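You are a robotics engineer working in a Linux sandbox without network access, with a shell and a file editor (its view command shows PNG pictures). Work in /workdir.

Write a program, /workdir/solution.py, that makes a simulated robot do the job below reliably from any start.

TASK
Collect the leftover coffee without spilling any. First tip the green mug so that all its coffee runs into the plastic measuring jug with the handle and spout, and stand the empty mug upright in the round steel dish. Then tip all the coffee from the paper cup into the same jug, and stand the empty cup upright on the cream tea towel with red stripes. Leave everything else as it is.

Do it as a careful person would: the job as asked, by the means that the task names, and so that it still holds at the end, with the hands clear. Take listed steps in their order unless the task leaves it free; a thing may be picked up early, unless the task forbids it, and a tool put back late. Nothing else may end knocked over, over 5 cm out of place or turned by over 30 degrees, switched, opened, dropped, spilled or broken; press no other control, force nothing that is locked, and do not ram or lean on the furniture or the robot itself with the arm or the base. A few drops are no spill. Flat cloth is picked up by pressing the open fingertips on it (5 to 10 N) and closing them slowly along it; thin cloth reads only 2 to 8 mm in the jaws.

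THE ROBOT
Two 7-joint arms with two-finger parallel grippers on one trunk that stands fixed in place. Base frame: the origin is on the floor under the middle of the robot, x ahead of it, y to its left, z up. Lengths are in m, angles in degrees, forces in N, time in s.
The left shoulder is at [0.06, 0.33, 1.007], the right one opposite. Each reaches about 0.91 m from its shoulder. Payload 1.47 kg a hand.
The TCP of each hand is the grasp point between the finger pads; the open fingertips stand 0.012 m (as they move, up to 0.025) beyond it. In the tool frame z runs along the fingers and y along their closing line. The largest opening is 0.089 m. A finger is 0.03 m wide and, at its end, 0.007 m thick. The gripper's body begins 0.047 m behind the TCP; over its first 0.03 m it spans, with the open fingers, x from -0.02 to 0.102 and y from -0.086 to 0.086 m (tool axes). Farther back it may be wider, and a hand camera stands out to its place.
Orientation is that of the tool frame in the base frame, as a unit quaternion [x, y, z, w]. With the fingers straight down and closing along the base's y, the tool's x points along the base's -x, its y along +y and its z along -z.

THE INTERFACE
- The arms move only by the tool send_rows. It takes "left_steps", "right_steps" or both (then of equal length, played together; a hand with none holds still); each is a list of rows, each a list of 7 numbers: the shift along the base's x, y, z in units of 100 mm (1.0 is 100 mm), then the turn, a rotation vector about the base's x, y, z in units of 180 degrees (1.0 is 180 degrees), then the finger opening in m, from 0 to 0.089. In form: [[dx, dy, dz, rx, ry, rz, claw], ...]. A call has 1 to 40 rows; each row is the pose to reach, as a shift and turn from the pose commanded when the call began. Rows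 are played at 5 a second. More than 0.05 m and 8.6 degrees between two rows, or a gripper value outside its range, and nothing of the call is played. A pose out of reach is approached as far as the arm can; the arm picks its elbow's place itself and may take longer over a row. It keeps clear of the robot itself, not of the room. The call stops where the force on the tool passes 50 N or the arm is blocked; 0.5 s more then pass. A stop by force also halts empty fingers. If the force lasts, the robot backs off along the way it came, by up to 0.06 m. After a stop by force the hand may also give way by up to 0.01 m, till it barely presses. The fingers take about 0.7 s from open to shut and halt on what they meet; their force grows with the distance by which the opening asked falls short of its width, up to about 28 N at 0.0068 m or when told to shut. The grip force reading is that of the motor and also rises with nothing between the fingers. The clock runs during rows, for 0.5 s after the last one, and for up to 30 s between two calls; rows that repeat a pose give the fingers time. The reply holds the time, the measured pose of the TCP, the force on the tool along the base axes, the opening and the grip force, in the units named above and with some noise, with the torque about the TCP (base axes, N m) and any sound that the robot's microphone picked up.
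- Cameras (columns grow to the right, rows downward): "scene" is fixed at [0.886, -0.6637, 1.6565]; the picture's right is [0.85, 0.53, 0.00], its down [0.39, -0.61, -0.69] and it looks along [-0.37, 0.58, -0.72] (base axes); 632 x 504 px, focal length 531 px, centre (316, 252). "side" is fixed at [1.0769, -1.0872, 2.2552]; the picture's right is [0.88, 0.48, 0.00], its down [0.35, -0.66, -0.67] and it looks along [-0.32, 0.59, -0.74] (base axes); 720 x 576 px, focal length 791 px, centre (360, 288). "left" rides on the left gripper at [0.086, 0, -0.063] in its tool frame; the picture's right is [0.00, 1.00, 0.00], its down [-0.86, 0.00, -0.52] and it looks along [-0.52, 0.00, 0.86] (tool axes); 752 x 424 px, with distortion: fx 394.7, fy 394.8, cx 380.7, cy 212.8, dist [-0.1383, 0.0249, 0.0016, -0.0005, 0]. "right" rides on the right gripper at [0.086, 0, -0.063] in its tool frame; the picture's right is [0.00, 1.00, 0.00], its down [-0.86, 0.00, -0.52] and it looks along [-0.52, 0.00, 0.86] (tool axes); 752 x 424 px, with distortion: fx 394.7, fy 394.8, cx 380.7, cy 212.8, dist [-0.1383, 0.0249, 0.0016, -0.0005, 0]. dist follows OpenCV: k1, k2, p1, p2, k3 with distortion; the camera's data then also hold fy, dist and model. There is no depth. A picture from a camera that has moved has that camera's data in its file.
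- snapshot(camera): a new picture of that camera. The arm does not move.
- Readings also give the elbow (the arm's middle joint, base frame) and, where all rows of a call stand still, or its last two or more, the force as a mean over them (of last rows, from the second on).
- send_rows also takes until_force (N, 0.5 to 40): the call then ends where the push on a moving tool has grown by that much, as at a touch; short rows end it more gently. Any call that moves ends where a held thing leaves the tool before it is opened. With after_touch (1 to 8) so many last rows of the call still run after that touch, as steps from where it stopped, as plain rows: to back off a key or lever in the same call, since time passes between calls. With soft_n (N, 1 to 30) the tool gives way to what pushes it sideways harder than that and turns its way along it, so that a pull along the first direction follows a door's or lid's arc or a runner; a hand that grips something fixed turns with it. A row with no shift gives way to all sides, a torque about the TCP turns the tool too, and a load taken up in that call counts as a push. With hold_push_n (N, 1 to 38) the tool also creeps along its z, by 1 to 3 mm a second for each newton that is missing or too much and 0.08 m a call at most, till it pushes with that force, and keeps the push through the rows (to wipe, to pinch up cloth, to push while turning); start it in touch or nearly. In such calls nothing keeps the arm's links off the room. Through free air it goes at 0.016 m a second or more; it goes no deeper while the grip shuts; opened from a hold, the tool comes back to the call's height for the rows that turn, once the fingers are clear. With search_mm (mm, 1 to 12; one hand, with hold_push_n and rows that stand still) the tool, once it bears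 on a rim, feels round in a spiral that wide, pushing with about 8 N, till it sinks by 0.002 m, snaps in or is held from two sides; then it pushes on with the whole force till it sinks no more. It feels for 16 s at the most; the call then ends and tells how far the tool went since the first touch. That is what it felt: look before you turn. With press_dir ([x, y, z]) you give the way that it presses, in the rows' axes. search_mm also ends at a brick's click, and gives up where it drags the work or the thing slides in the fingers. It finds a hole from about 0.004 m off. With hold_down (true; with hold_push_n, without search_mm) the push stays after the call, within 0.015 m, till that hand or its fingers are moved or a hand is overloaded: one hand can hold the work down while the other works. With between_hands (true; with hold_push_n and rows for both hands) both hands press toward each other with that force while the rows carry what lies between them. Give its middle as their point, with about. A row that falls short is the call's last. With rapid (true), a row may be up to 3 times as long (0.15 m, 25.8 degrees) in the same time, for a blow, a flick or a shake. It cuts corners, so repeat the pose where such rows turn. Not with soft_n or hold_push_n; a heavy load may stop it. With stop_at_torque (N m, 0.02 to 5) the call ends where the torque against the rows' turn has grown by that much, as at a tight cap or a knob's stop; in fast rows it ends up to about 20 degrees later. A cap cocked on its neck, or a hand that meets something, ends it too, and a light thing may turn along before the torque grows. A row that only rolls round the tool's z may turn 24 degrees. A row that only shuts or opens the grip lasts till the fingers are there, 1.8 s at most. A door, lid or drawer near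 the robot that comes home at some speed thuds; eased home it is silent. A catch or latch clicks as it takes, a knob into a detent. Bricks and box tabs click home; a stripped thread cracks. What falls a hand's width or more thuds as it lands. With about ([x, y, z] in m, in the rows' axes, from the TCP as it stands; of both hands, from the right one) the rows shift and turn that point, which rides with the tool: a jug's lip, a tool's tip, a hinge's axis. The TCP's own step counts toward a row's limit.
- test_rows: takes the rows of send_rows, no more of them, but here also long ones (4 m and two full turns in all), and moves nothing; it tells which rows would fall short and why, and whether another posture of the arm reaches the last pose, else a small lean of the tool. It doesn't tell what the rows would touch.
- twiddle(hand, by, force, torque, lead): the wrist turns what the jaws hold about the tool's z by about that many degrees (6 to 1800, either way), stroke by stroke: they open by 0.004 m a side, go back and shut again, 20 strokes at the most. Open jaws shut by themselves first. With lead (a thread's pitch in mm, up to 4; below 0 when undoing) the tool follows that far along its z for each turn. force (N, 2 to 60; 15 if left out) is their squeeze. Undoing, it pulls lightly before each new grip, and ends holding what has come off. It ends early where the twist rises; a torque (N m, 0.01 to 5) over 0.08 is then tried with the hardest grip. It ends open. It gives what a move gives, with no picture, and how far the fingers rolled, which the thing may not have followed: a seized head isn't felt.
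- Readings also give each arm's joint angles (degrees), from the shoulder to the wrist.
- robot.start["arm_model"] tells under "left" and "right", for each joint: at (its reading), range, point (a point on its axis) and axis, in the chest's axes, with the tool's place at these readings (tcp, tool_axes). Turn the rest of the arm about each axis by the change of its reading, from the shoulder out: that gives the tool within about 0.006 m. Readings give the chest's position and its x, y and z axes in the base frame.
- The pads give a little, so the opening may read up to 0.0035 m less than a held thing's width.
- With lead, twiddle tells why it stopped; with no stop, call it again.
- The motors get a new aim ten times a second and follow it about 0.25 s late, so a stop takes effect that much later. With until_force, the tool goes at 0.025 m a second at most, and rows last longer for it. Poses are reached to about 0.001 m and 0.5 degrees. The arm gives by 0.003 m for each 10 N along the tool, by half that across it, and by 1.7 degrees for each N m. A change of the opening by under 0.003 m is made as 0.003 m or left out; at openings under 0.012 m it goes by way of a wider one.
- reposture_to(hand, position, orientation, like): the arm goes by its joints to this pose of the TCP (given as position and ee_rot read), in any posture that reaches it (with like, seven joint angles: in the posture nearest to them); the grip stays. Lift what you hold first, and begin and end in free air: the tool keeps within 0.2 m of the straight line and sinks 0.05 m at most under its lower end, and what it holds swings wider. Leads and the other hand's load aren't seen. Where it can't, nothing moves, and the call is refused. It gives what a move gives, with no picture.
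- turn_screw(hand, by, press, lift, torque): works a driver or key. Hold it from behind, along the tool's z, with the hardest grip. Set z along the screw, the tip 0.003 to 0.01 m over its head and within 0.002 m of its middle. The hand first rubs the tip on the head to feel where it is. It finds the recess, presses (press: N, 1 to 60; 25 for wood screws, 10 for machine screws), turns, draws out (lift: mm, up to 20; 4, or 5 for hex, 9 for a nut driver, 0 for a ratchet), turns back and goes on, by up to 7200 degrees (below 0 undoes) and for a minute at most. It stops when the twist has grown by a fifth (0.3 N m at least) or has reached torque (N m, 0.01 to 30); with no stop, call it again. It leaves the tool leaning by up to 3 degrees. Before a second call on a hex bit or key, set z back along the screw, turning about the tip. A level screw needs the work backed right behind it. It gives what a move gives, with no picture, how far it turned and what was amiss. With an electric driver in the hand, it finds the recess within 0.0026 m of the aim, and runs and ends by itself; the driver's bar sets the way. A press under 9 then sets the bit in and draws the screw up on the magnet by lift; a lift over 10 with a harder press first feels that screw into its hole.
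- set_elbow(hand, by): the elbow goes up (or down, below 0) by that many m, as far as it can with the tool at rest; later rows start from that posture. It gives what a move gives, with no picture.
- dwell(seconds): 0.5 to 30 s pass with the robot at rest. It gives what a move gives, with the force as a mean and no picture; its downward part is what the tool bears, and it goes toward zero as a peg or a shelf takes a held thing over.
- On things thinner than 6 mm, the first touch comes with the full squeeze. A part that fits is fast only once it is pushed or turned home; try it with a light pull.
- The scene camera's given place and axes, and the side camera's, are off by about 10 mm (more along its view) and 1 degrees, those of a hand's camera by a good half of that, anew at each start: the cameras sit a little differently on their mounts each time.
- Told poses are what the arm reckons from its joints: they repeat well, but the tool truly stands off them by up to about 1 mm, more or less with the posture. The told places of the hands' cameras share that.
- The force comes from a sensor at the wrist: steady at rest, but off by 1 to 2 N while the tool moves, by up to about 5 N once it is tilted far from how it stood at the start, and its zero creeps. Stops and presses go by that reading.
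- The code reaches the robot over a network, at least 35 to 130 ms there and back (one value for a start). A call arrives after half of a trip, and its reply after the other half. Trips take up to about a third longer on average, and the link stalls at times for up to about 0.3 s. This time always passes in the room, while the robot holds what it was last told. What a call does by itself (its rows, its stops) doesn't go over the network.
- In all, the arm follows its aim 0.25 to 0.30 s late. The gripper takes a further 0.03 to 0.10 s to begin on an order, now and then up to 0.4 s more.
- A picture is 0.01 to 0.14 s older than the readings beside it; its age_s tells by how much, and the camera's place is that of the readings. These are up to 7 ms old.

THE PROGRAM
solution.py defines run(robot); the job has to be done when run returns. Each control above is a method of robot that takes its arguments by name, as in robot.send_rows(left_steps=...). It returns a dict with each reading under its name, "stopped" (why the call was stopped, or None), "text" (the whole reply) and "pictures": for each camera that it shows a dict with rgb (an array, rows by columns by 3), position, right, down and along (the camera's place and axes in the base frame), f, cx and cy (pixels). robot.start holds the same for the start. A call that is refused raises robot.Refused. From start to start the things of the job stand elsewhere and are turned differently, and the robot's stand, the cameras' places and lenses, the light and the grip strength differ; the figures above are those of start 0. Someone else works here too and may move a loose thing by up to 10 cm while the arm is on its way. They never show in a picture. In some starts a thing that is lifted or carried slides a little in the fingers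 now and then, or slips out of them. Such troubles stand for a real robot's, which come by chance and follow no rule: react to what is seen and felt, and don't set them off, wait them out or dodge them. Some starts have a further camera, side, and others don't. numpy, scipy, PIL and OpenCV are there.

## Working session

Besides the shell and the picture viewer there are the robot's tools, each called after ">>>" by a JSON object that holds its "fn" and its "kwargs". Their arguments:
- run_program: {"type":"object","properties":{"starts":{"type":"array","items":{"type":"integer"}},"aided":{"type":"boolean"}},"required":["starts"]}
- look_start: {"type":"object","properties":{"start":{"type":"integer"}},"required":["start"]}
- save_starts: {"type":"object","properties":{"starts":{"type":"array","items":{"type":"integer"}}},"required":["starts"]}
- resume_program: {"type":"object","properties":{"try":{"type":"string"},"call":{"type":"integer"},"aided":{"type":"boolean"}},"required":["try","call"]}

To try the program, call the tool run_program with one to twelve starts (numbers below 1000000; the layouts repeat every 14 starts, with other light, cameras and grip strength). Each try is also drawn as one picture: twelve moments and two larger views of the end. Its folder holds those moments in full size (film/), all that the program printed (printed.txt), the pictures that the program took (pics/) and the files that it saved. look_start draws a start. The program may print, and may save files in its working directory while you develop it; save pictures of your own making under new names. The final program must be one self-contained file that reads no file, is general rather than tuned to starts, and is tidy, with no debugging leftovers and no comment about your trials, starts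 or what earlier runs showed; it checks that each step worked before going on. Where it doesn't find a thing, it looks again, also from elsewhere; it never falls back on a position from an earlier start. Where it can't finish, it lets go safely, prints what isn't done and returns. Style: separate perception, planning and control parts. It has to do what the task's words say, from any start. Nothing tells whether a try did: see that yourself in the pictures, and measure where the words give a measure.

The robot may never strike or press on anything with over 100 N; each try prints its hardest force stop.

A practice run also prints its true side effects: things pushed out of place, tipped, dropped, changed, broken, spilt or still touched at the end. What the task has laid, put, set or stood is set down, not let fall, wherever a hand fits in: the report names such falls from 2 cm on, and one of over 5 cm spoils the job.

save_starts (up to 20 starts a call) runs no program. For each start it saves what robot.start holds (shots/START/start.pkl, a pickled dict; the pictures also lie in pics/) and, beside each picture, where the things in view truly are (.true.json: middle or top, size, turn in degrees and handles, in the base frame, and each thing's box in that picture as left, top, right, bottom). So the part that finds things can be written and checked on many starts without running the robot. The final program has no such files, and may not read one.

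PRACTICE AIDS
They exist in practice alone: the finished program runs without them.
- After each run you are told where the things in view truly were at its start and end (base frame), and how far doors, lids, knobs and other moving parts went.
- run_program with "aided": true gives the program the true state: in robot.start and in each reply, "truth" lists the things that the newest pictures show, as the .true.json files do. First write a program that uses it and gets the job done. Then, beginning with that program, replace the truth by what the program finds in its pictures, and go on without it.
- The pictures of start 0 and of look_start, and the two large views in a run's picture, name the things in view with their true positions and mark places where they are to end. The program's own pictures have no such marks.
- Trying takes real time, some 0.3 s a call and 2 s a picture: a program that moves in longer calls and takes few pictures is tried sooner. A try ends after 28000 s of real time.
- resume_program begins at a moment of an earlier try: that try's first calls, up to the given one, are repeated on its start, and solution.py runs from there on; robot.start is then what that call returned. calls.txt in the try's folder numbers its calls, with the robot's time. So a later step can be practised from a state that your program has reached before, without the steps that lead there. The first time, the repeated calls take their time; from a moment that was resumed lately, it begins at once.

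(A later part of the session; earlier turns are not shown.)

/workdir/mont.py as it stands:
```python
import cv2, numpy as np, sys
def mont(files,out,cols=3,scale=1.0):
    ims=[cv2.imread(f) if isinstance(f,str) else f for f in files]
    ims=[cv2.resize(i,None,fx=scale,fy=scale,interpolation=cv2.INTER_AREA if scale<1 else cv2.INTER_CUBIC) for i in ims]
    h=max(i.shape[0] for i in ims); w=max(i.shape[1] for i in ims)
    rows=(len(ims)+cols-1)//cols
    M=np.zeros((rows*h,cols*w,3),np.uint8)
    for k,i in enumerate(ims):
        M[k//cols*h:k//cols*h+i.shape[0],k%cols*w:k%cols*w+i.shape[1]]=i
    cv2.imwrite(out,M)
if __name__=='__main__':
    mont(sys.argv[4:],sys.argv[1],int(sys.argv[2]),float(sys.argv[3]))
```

```bash
cd /workdir && python3 endcheck.py runs/013* && awk '$4!="snapshot"' runs/013_start3023/calls.txt | tail -40 && ls runs/013_start3023/pics | grep png | tr '\n' ' '; echo; ls runs/013_start3024/pics | grep png | tr '\n' ' '; awk '$4!="snapshot"' runs/013_start3024/calls.txt | head -30
```

```text
66 108.7 s send_rows
67 115.5 s send_rows
72 118.4 s send_rows
73 127.0 s send_rows
78 131.3 s send_rows
83 133.9 s send_rows
84 138.0 s send_rows
89 140.6 s send_rows
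94 143.5 s send_rows
99 147.1 s send_rows
100 149.7 s send_rows
101 152.1 s send_rows
106 158.5 s reposture_to
107 167.5 s reposture_to
112 176.4 s send_rows
117 181.9 s send_rows
122 184.9 s send_rows
123 186.7 s send_rows
128 191.5 s send_rows
133 200.2 s send_rows
138 205.3 s send_rows
143 207.5 s send_rows
144 210.7 s send_rows
149 218.5 s send_rows
150 220.0 s dwell
155 222.8 s send_rows
156 228.2 s send_rows
161 236.3 s send_rows
166 242.1 s send_rows
171 247.2 s send_rows
176 255.4 s send_rows
177 258.5 s dwell
182 267.1 s send_rows
187 277.0 s send_rows
192 281.4 s send_rows
197 284.1 s send_rows
198 288.3 s send_rows
203 291.9 s send_rows
204 295.0 s send_rows
205 298.4 s send_rows
000_left.png 000_right.png 000_scene.png 000_side.png 004_scene.png 005_right.png 006_left.png 007_side.png 010_scene.png 011_right.png 012_left.png 013_side.png 014_scene.png 015_right.png 016_left.png 017_side.png 021_scene.png 022_right.png 023_left.png 024_side.png 027_scene.png 028_right.png 029_left.png 030_side.png 032_scene.png 033_right.png 034_left.png 035_side.png 038_scene.png 039_right.png 040_left.png 041_side.png 044_scene.png 045_right.png 046_left.png 047_side.png 050_scene.png 051_right.png 052_left.png 053_side.png 057_scene.png 058_right.png 059_left.png 060_side.png 062_scene.png 063_right.png 064_left.png 065_side.png 069_scene.png 070_right.png 071_left.png 072_side.png 076_scene.png 077_right.png 078_left.png 079_side.png 083_scene.png 084_right.png 085_left.png 086_side.png 088_scene.png 089_right.png 090_left.png 091_side.png 094_scene.png 095_right.png 096_left.png 097_side.png 099_scene.png 100_right.png 101_left.png 102_side.png 104_scene.png 105_right.png 106_left.png 107_side.png 112_scene.png 113_right.png 114_left.png 115_side.png 119_scene.png 120_right.png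 121_left.png 122_side.png 125_scene.png 126_right.png 127_left.png 128_side.png 130_scene.png 131_right.png 132_left.png 133_side.png 136_scene.png 137_right.png 138_left.png 139_side.png 141_scene.png 142_right.png 143_left.png 144_side.png 146_scene.png 147_right.png 148_left.png 149_side.png 151_scene.png 152_right.png 153_left.png 154_side.png 157_scene.png 158_right.png 159_left.png 160_side.png 163_scene.png 164_right.png 165_left.png 166_side.png 169_scene.png 170_right.png 171_left.png 172_side.png 174_scene.png 175_right.png 176_left.png 177_side.png 179_scene.png 180_right.png 181_left.png 182_side.png 184_scene.png 185_right.png 186_left.png 187_side.png 190_scene.png 191_right.png 192_left.png 193_side.png 195_scene.png 196_right.png 197_left.png 198_side.png 200_scene.png 201_right.png 202_left.png 203_side.png 205_scene.png 206_right.png 207_left.png 208_side.png 211_scene.png 212_right.png 213_left.png 214_side.png 218_scene.png 219_right.png 220_left.png 221_side.png 222_scene.png 223_right.png 224_left.png 225_side.png 
000_left.png 000_right.png 000_scene.png 000_side.png 004_scene.png 005_right.png 006_left.png 007_side.png 010_scene.png 011_right.png 012_left.png 013_side.png 014_scene.png 015_right.png 016_left.png 017_side.png 021_scene.png 022_right.png 023_left.png 024_side.png 027_scene.png 028_right.png 029_left.png 030_side.png 032_scene.png 033_right.png 034_left.png 035_side.png 038_scene.png 039_right.png 040_left.png 041_side.png 044_scene.png 045_right.png 046_left.png 047_side.png 051_scene.png 052_right.png 053_left.png 054_side.png 057_scene.png 058_right.png 059_left.png 060_side.png 062_scene.png 063_right.png 064_left.png 065_side.png 069_scene.png 070_right.png 071_left.png 072_side.png 075_scene.png 076_right.png 077_left.png 078_side.png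 081_scene.png 082_right.png 083_left.png 084_side.png 086_scene.png 087_right.png 088_left.png 089_side.png 092_scene.png 093_right.png 094_left.png 095_side.png 100_scene.png 101_right.png 102_left.png 103_side.png 107_scene.png 108_right.png 109_left.png 110_side.png 113_scene.png 114_right.png 115_left.png 116_side.png 118_scene.png 119_right.png 120_left.png 121_side.png 124_scene.png 125_right.png 126_left.png 127_side.png 129_scene.png 130_right.png 131_left.png 132_side.png 134_scene.png 135_right.png 136_left.png 137_side.png 140_scene.png 141_right.png 142_left.png 143_side.png 146_scene.png 147_right.png 148_left.png 149_side.png 152_scene.png 153_right.png 154_left.png 155_side.png 157_scene.png 158_right.png 159_left.png 160_side.png 162_scene.png 163_right.png 164_left.png 165_side.png 167_scene.png 168_right.png 169_left.png 170_side.png 173_scene.png 174_right.png 175_left.png 176_side.png 180_scene.png 181_right.png 182_left.png 183_side.png 184_scene.png 185_right.png 186_left.png 187_side.png 1 6.6 s reposture_to
2 9.7 s reposture_to
7 11.9 s reposture_to
8 13.8 s reposture_to
17 48.2 s reposture_to
18 53.9 s reposture_to
23 61.4 s send_rows
28 66.2 s send_rows
33 69.4 s send_rows
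34 71.2 s send_rows
39 76.5 s send_rows
44 80.1 s send_rows
45 84.5 s send_rows
50 89.9 s send_rows
55 94.8 s send_rows
60 102.7 s send_rows
61 105.8 s dwell
66 114.2 s send_rows
71 123.0 s send_rows
76 127.4 s send_rows
81 130.1 s send_rows
82 134.1 s send_rows
87 137.6 s send_rows
88 140.2 s send_rows
89 142.6 s send_rows
94 149.4 s reposture_to
95 158.0 s reposture_to
100 167.1 s send_rows
105 172.1 s send_rows
110 175.3 s send_rows
```

View /workdir/runs/013_start3023/film.png

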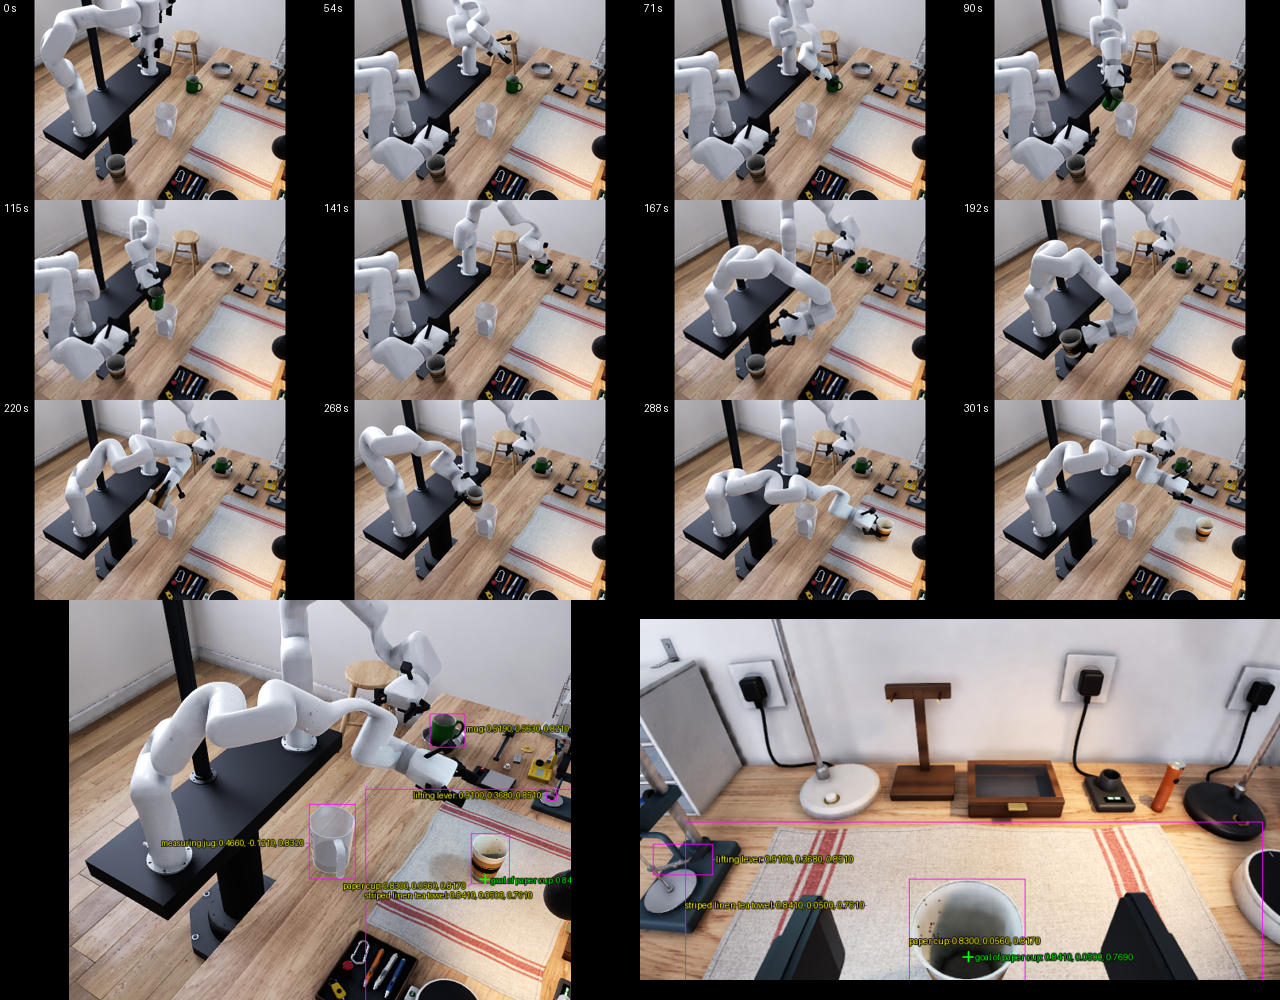

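View /workdir/runs/013_start3024/film.png

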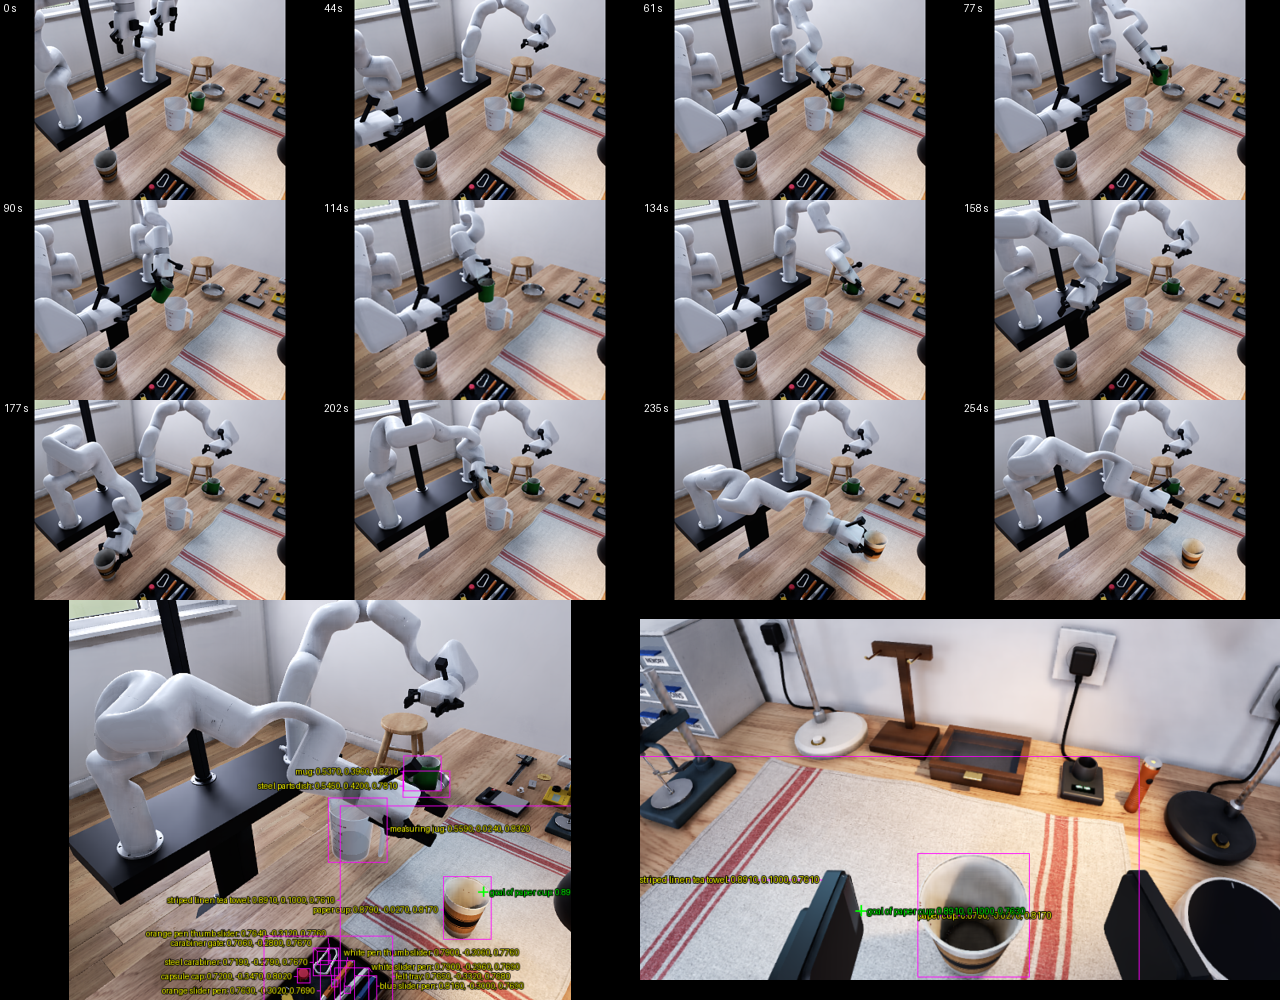

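View /workdir/v/end.png

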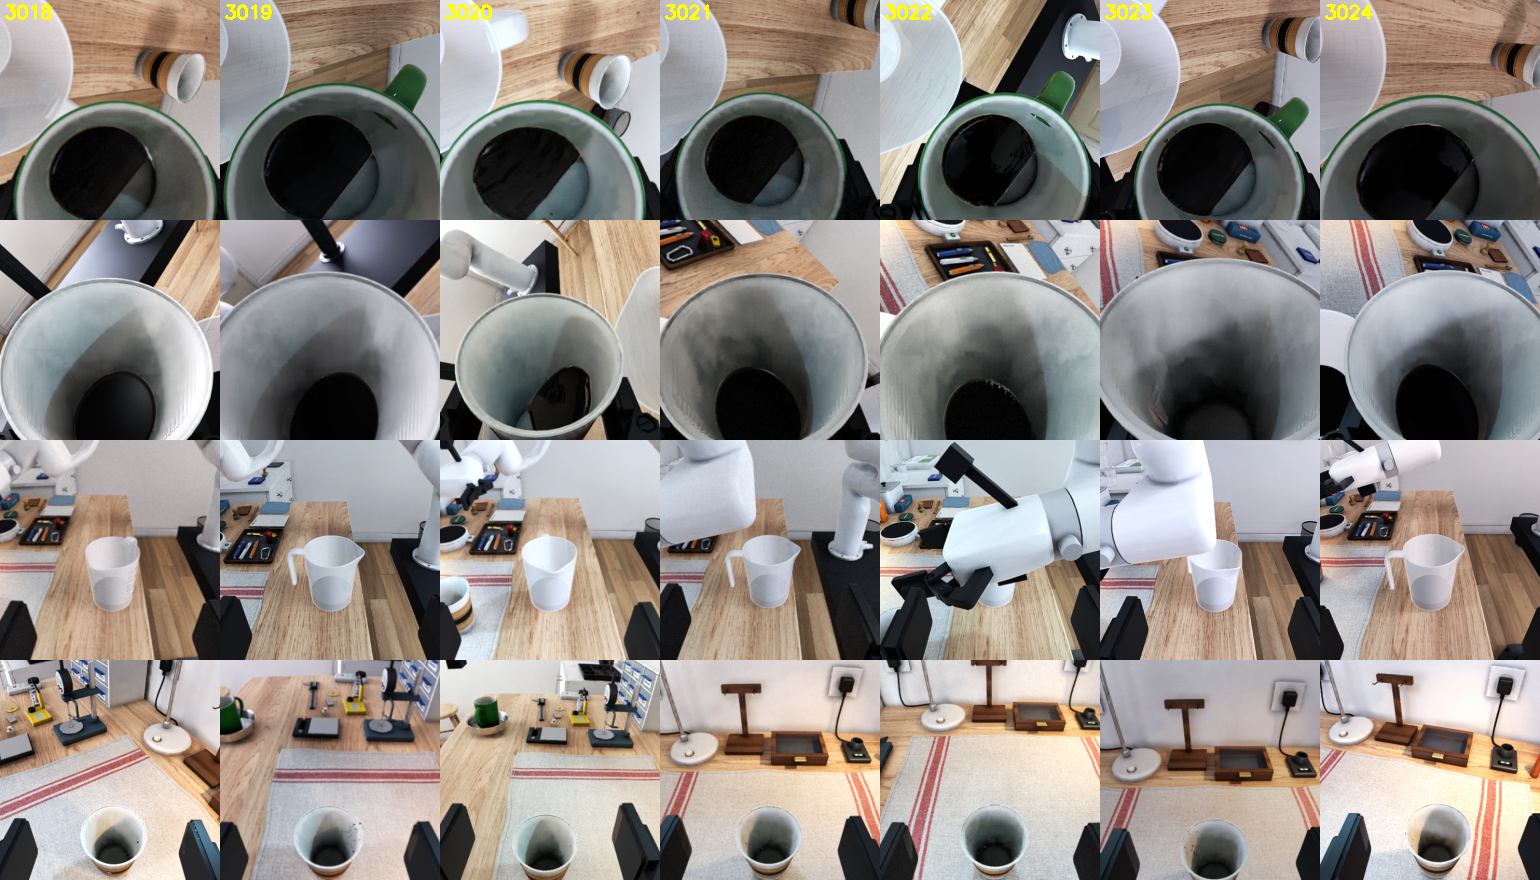

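```bash
cd /workdir && cat > endcheck.py <<'E'
import sys,glob,json,cv2,numpy as np,re
def table(d):
    calls=[l.split() for l in open(d+'/calls.txt') if l[0].isdigit()]
    pics=[f for f in sorted(glob.glob(d+'/pics/*.png')) if '/000_' not in f]
    snaps=[int(c[0]) for c in calls if 'snapshot' in c]
    assert len(snaps)==len(pics),(d,len(snaps),len(pics))
    return calls,dict(zip(snaps,pics))
def tile(f,t=''):
    im=cv2.resize(cv2.imread(f)[:,164:588],(220,220),interpolation=cv2.INTER_AREA)
    im=(255*(im/255.)**0.6).astype(np.uint8); cv2.putText(im,t,(4,18),0,.55,(0,0,255),2); return im
if __name__=='__main__':
    cols=[]
    for d in sys.argv[2:]:
        calls,pic=table(d)
        dw=[int(c[0]) for c in calls if 'dwell' in c]; col=[]
        for n,cam in zip((dw[0],dw[-1]),('left','right')):
            fs=[f for k,f in pic.items() if k>n and f.endswith(cam+'.png')]
            col+=[tile(fs[0],d.split('start')[1]+' tipped'),tile(fs[1],'righted')]
        cols.append(np.vstack(col))
    cv2.imwrite(sys.argv[1],np.hstack(cols))
E
python3 endcheck.py v/end12.png runs/012* && python3 endcheck.py v/end13.png runs/013*
```

```text
(no output)
```

View /workdir/v/end12.png

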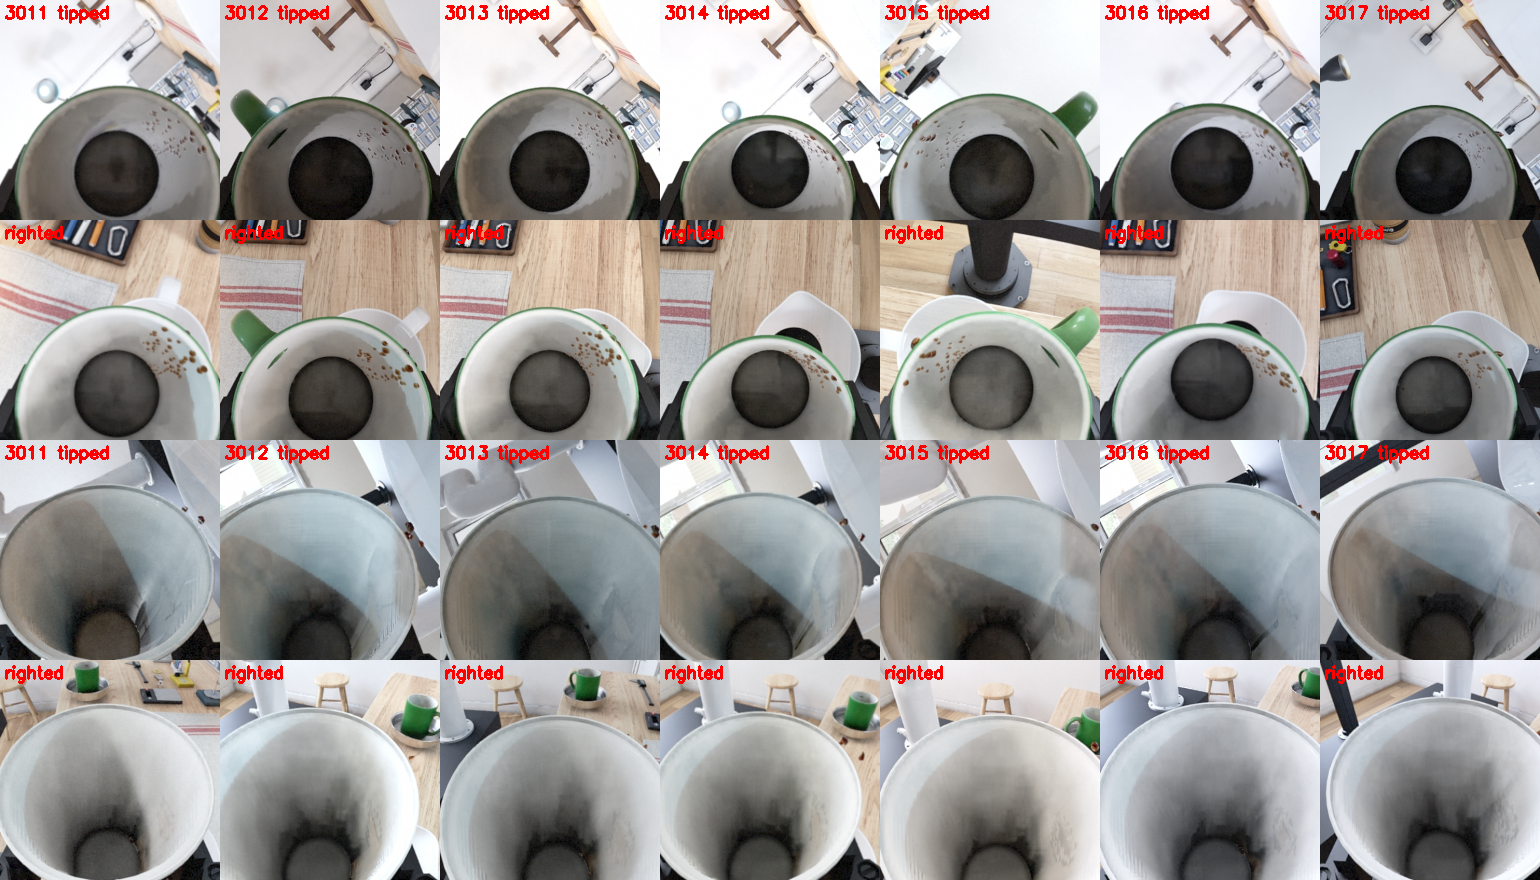

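View /workdir/v/end13.png

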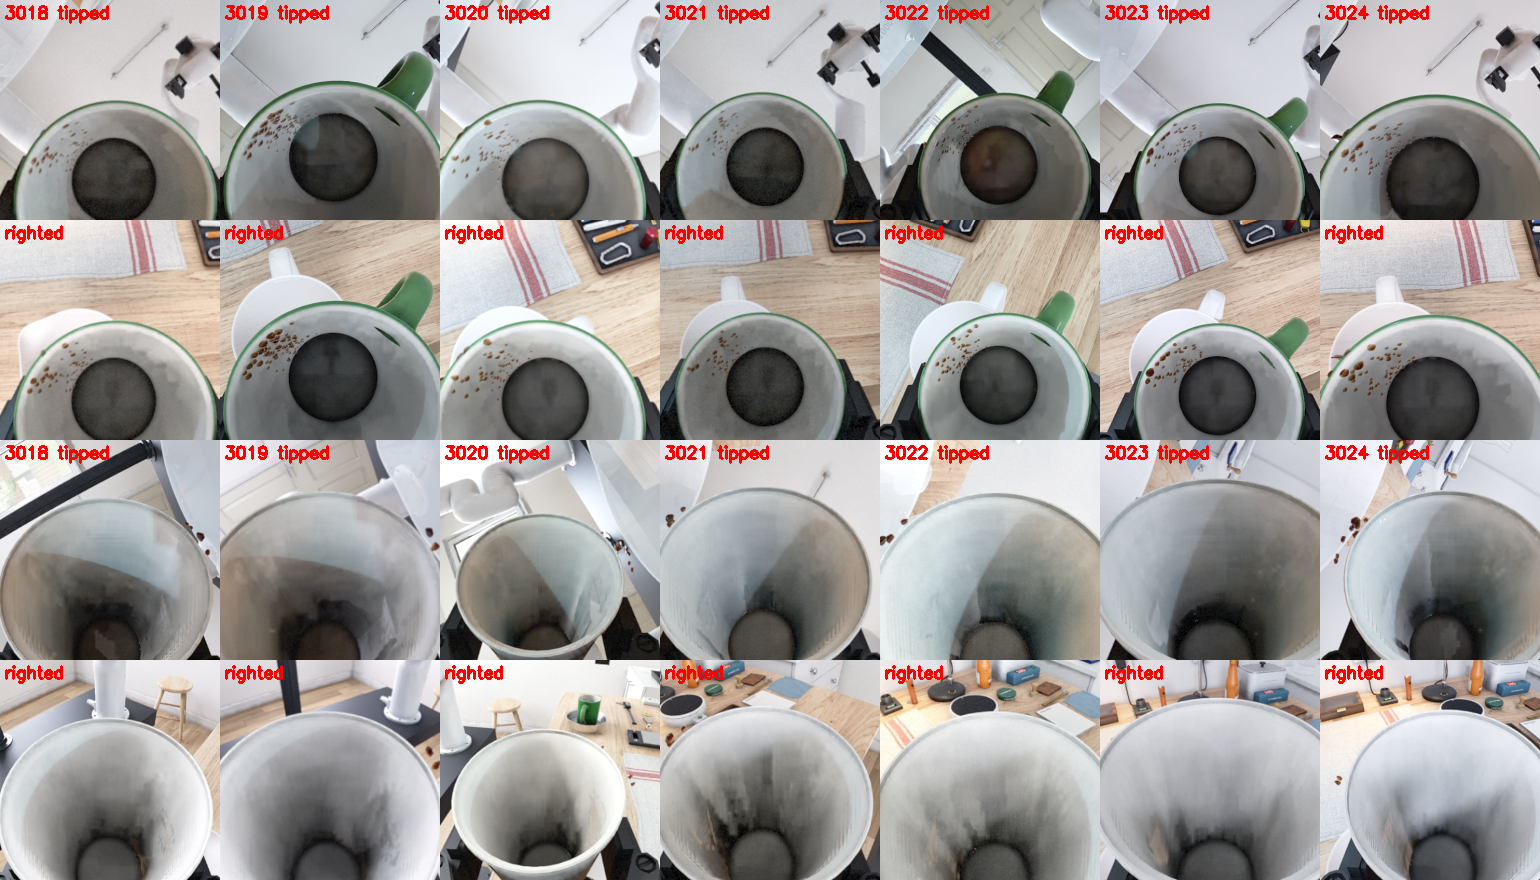

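```bash
cd /workdir && python3 - <<'E'
import cv2,numpy as np
from endcheck import table
def sheet(d,cams,lo,hi,out,w=376,n=4):
    calls,pic=table(d); t={int(c[0]):c[1] for c in calls}; ims=[]
    for cam in cams:
        for k,f in pic.items():
            if lo<=k<=hi and f.endswith(cam+'.png'):
                im=cv2.imread(f); im=cv2.resize(im,(w,int(w*424/752)),interpolation=cv2.INTER_AREA)
                im=(255*(im/255.)**0.75).astype(np.uint8)
                cv2.putText(im,f'{k} {t[k]}s {cam}',(4,18),0,.55,(0,0,255),2); ims.append(im)
    while len(ims)%n: ims.append(ims[0]*0)
    cv2.imwrite(out,np.vstack([np.hstack(ims[i:i+n]) for i in range(0,len(ims),n)]))
sheet('runs/013_start3024',['right'],136,175,'v/speck.png',w=470,n=3)
sheet('runs/013_start3023',['right','left'],139,182,'v/slip.png')
E
```

```text
(no output)
```

View /workdir/v/speck.png

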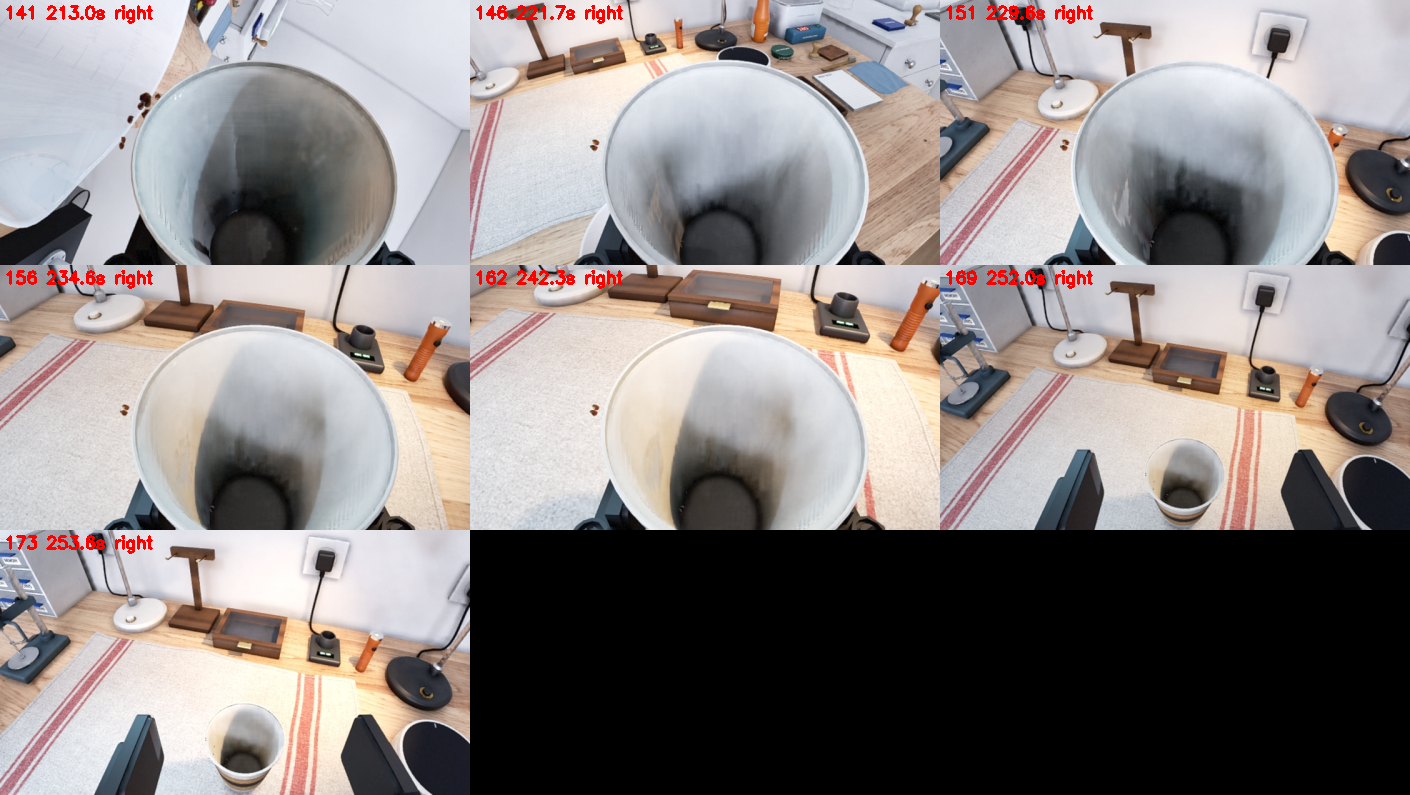

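View /workdir/v/slip.png

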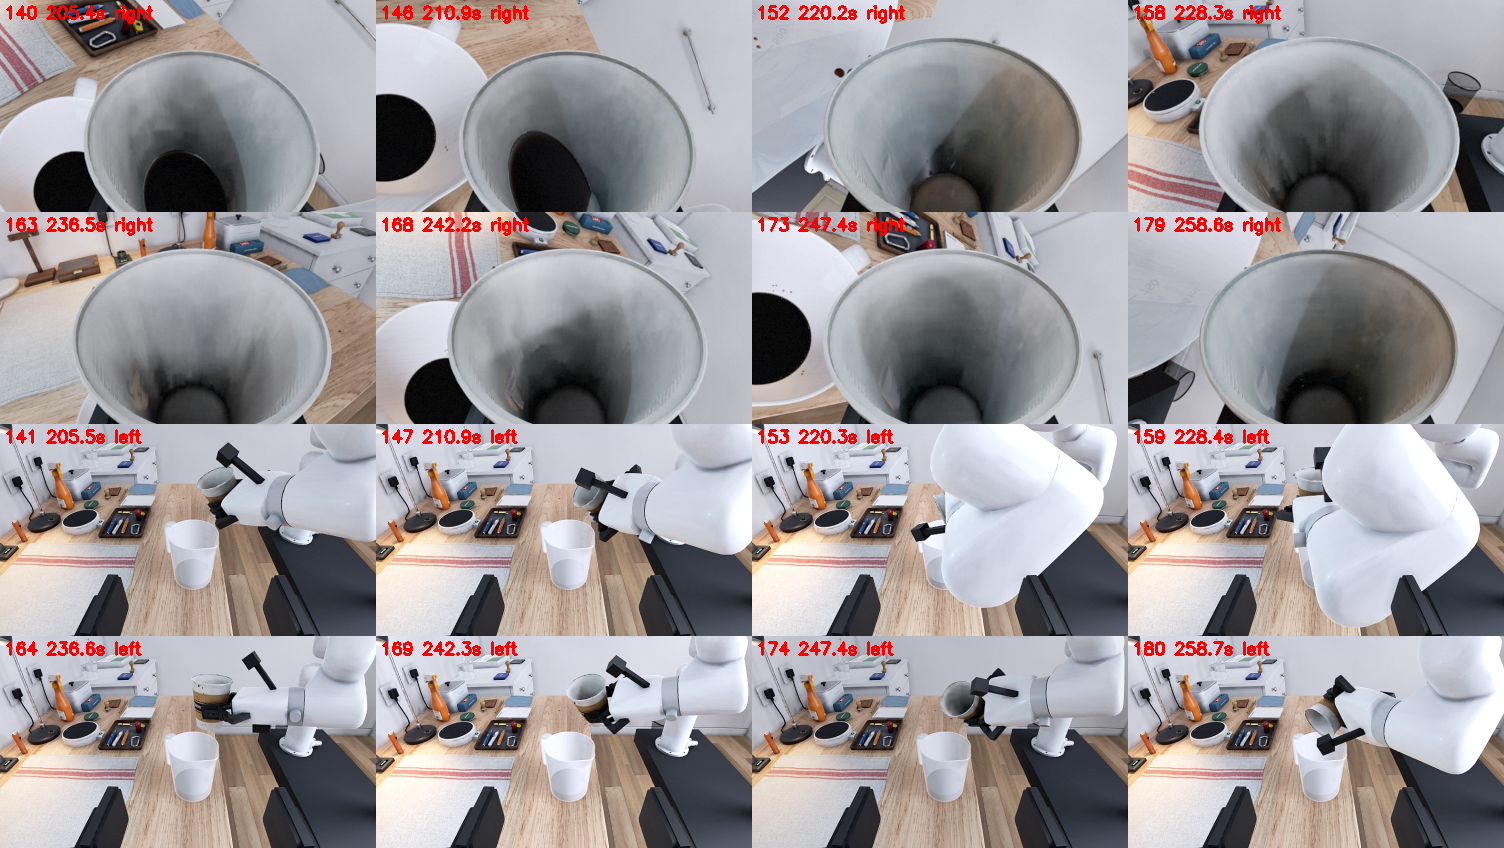

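```bash
cd /workdir && cat > sheet.py <<'E'
import cv2,numpy as np,json
from endcheck import table
def crop(f,p,half,s):
    j=json.load(open(f[:-4]+'.json')); l=np.array([j['right'],j['down'],j['along']])@(np.array(p)-j['position'])
    u=l[:2]/l[2]*j['f']+[j['cx'],j['cy']]; r=half*j['f']/l[2]
    return cv2.warpAffine(cv2.imread(f),np.array([[s/r,0,s-u[0]*s/r],[0,s/r,s-u[1]*s/r]]),(2*s,2*s),flags=cv2.INTER_CUBIC)
def sheet(d,cams,lo,hi,out,w=376,n=4,at=None,half=0.12):
    calls,pic=table(d); t={int(c[0]):c[1] for c in calls}; ims=[]
    for cam in cams:
        for k,f in pic.items():
            if lo<=k<=hi and f.endswith(cam+'.png'):
                if at is None: im=cv2.resize(cv2.imread(f),(w,int(w*424/752)),interpolation=cv2.INTER_AREA)
                elif cam in at[1]: im=crop(f,at[0],half,w//2)
                else: im=cv2.resize(cv2.imread(f)[:,164:588],(w//2*2,)*2,interpolation=cv2.INTER_AREA)
                im=(255*(im/255.)**0.75).astype(np.uint8)
                cv2.putText(im,f'{k} {t[k]}s {cam}',(4,18),0,.55,(0,0,255),2); ims.append(im)
    while len(ims)%n: ims.append(ims[0]*0)
    cv2.imwrite(out,np.vstack([np.hstack(ims[i:i+n]) for i in range(0,len(ims),n)]))
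E
python3 -c "
from sheet import *
sheet('runs/013_start3024',['scene','side','right','left'],67,93,'v/mug24.png',w=280,n=5,at=([0.545,0.42,0.84],('scene','side','right')))"
```

```text
(no output)
```

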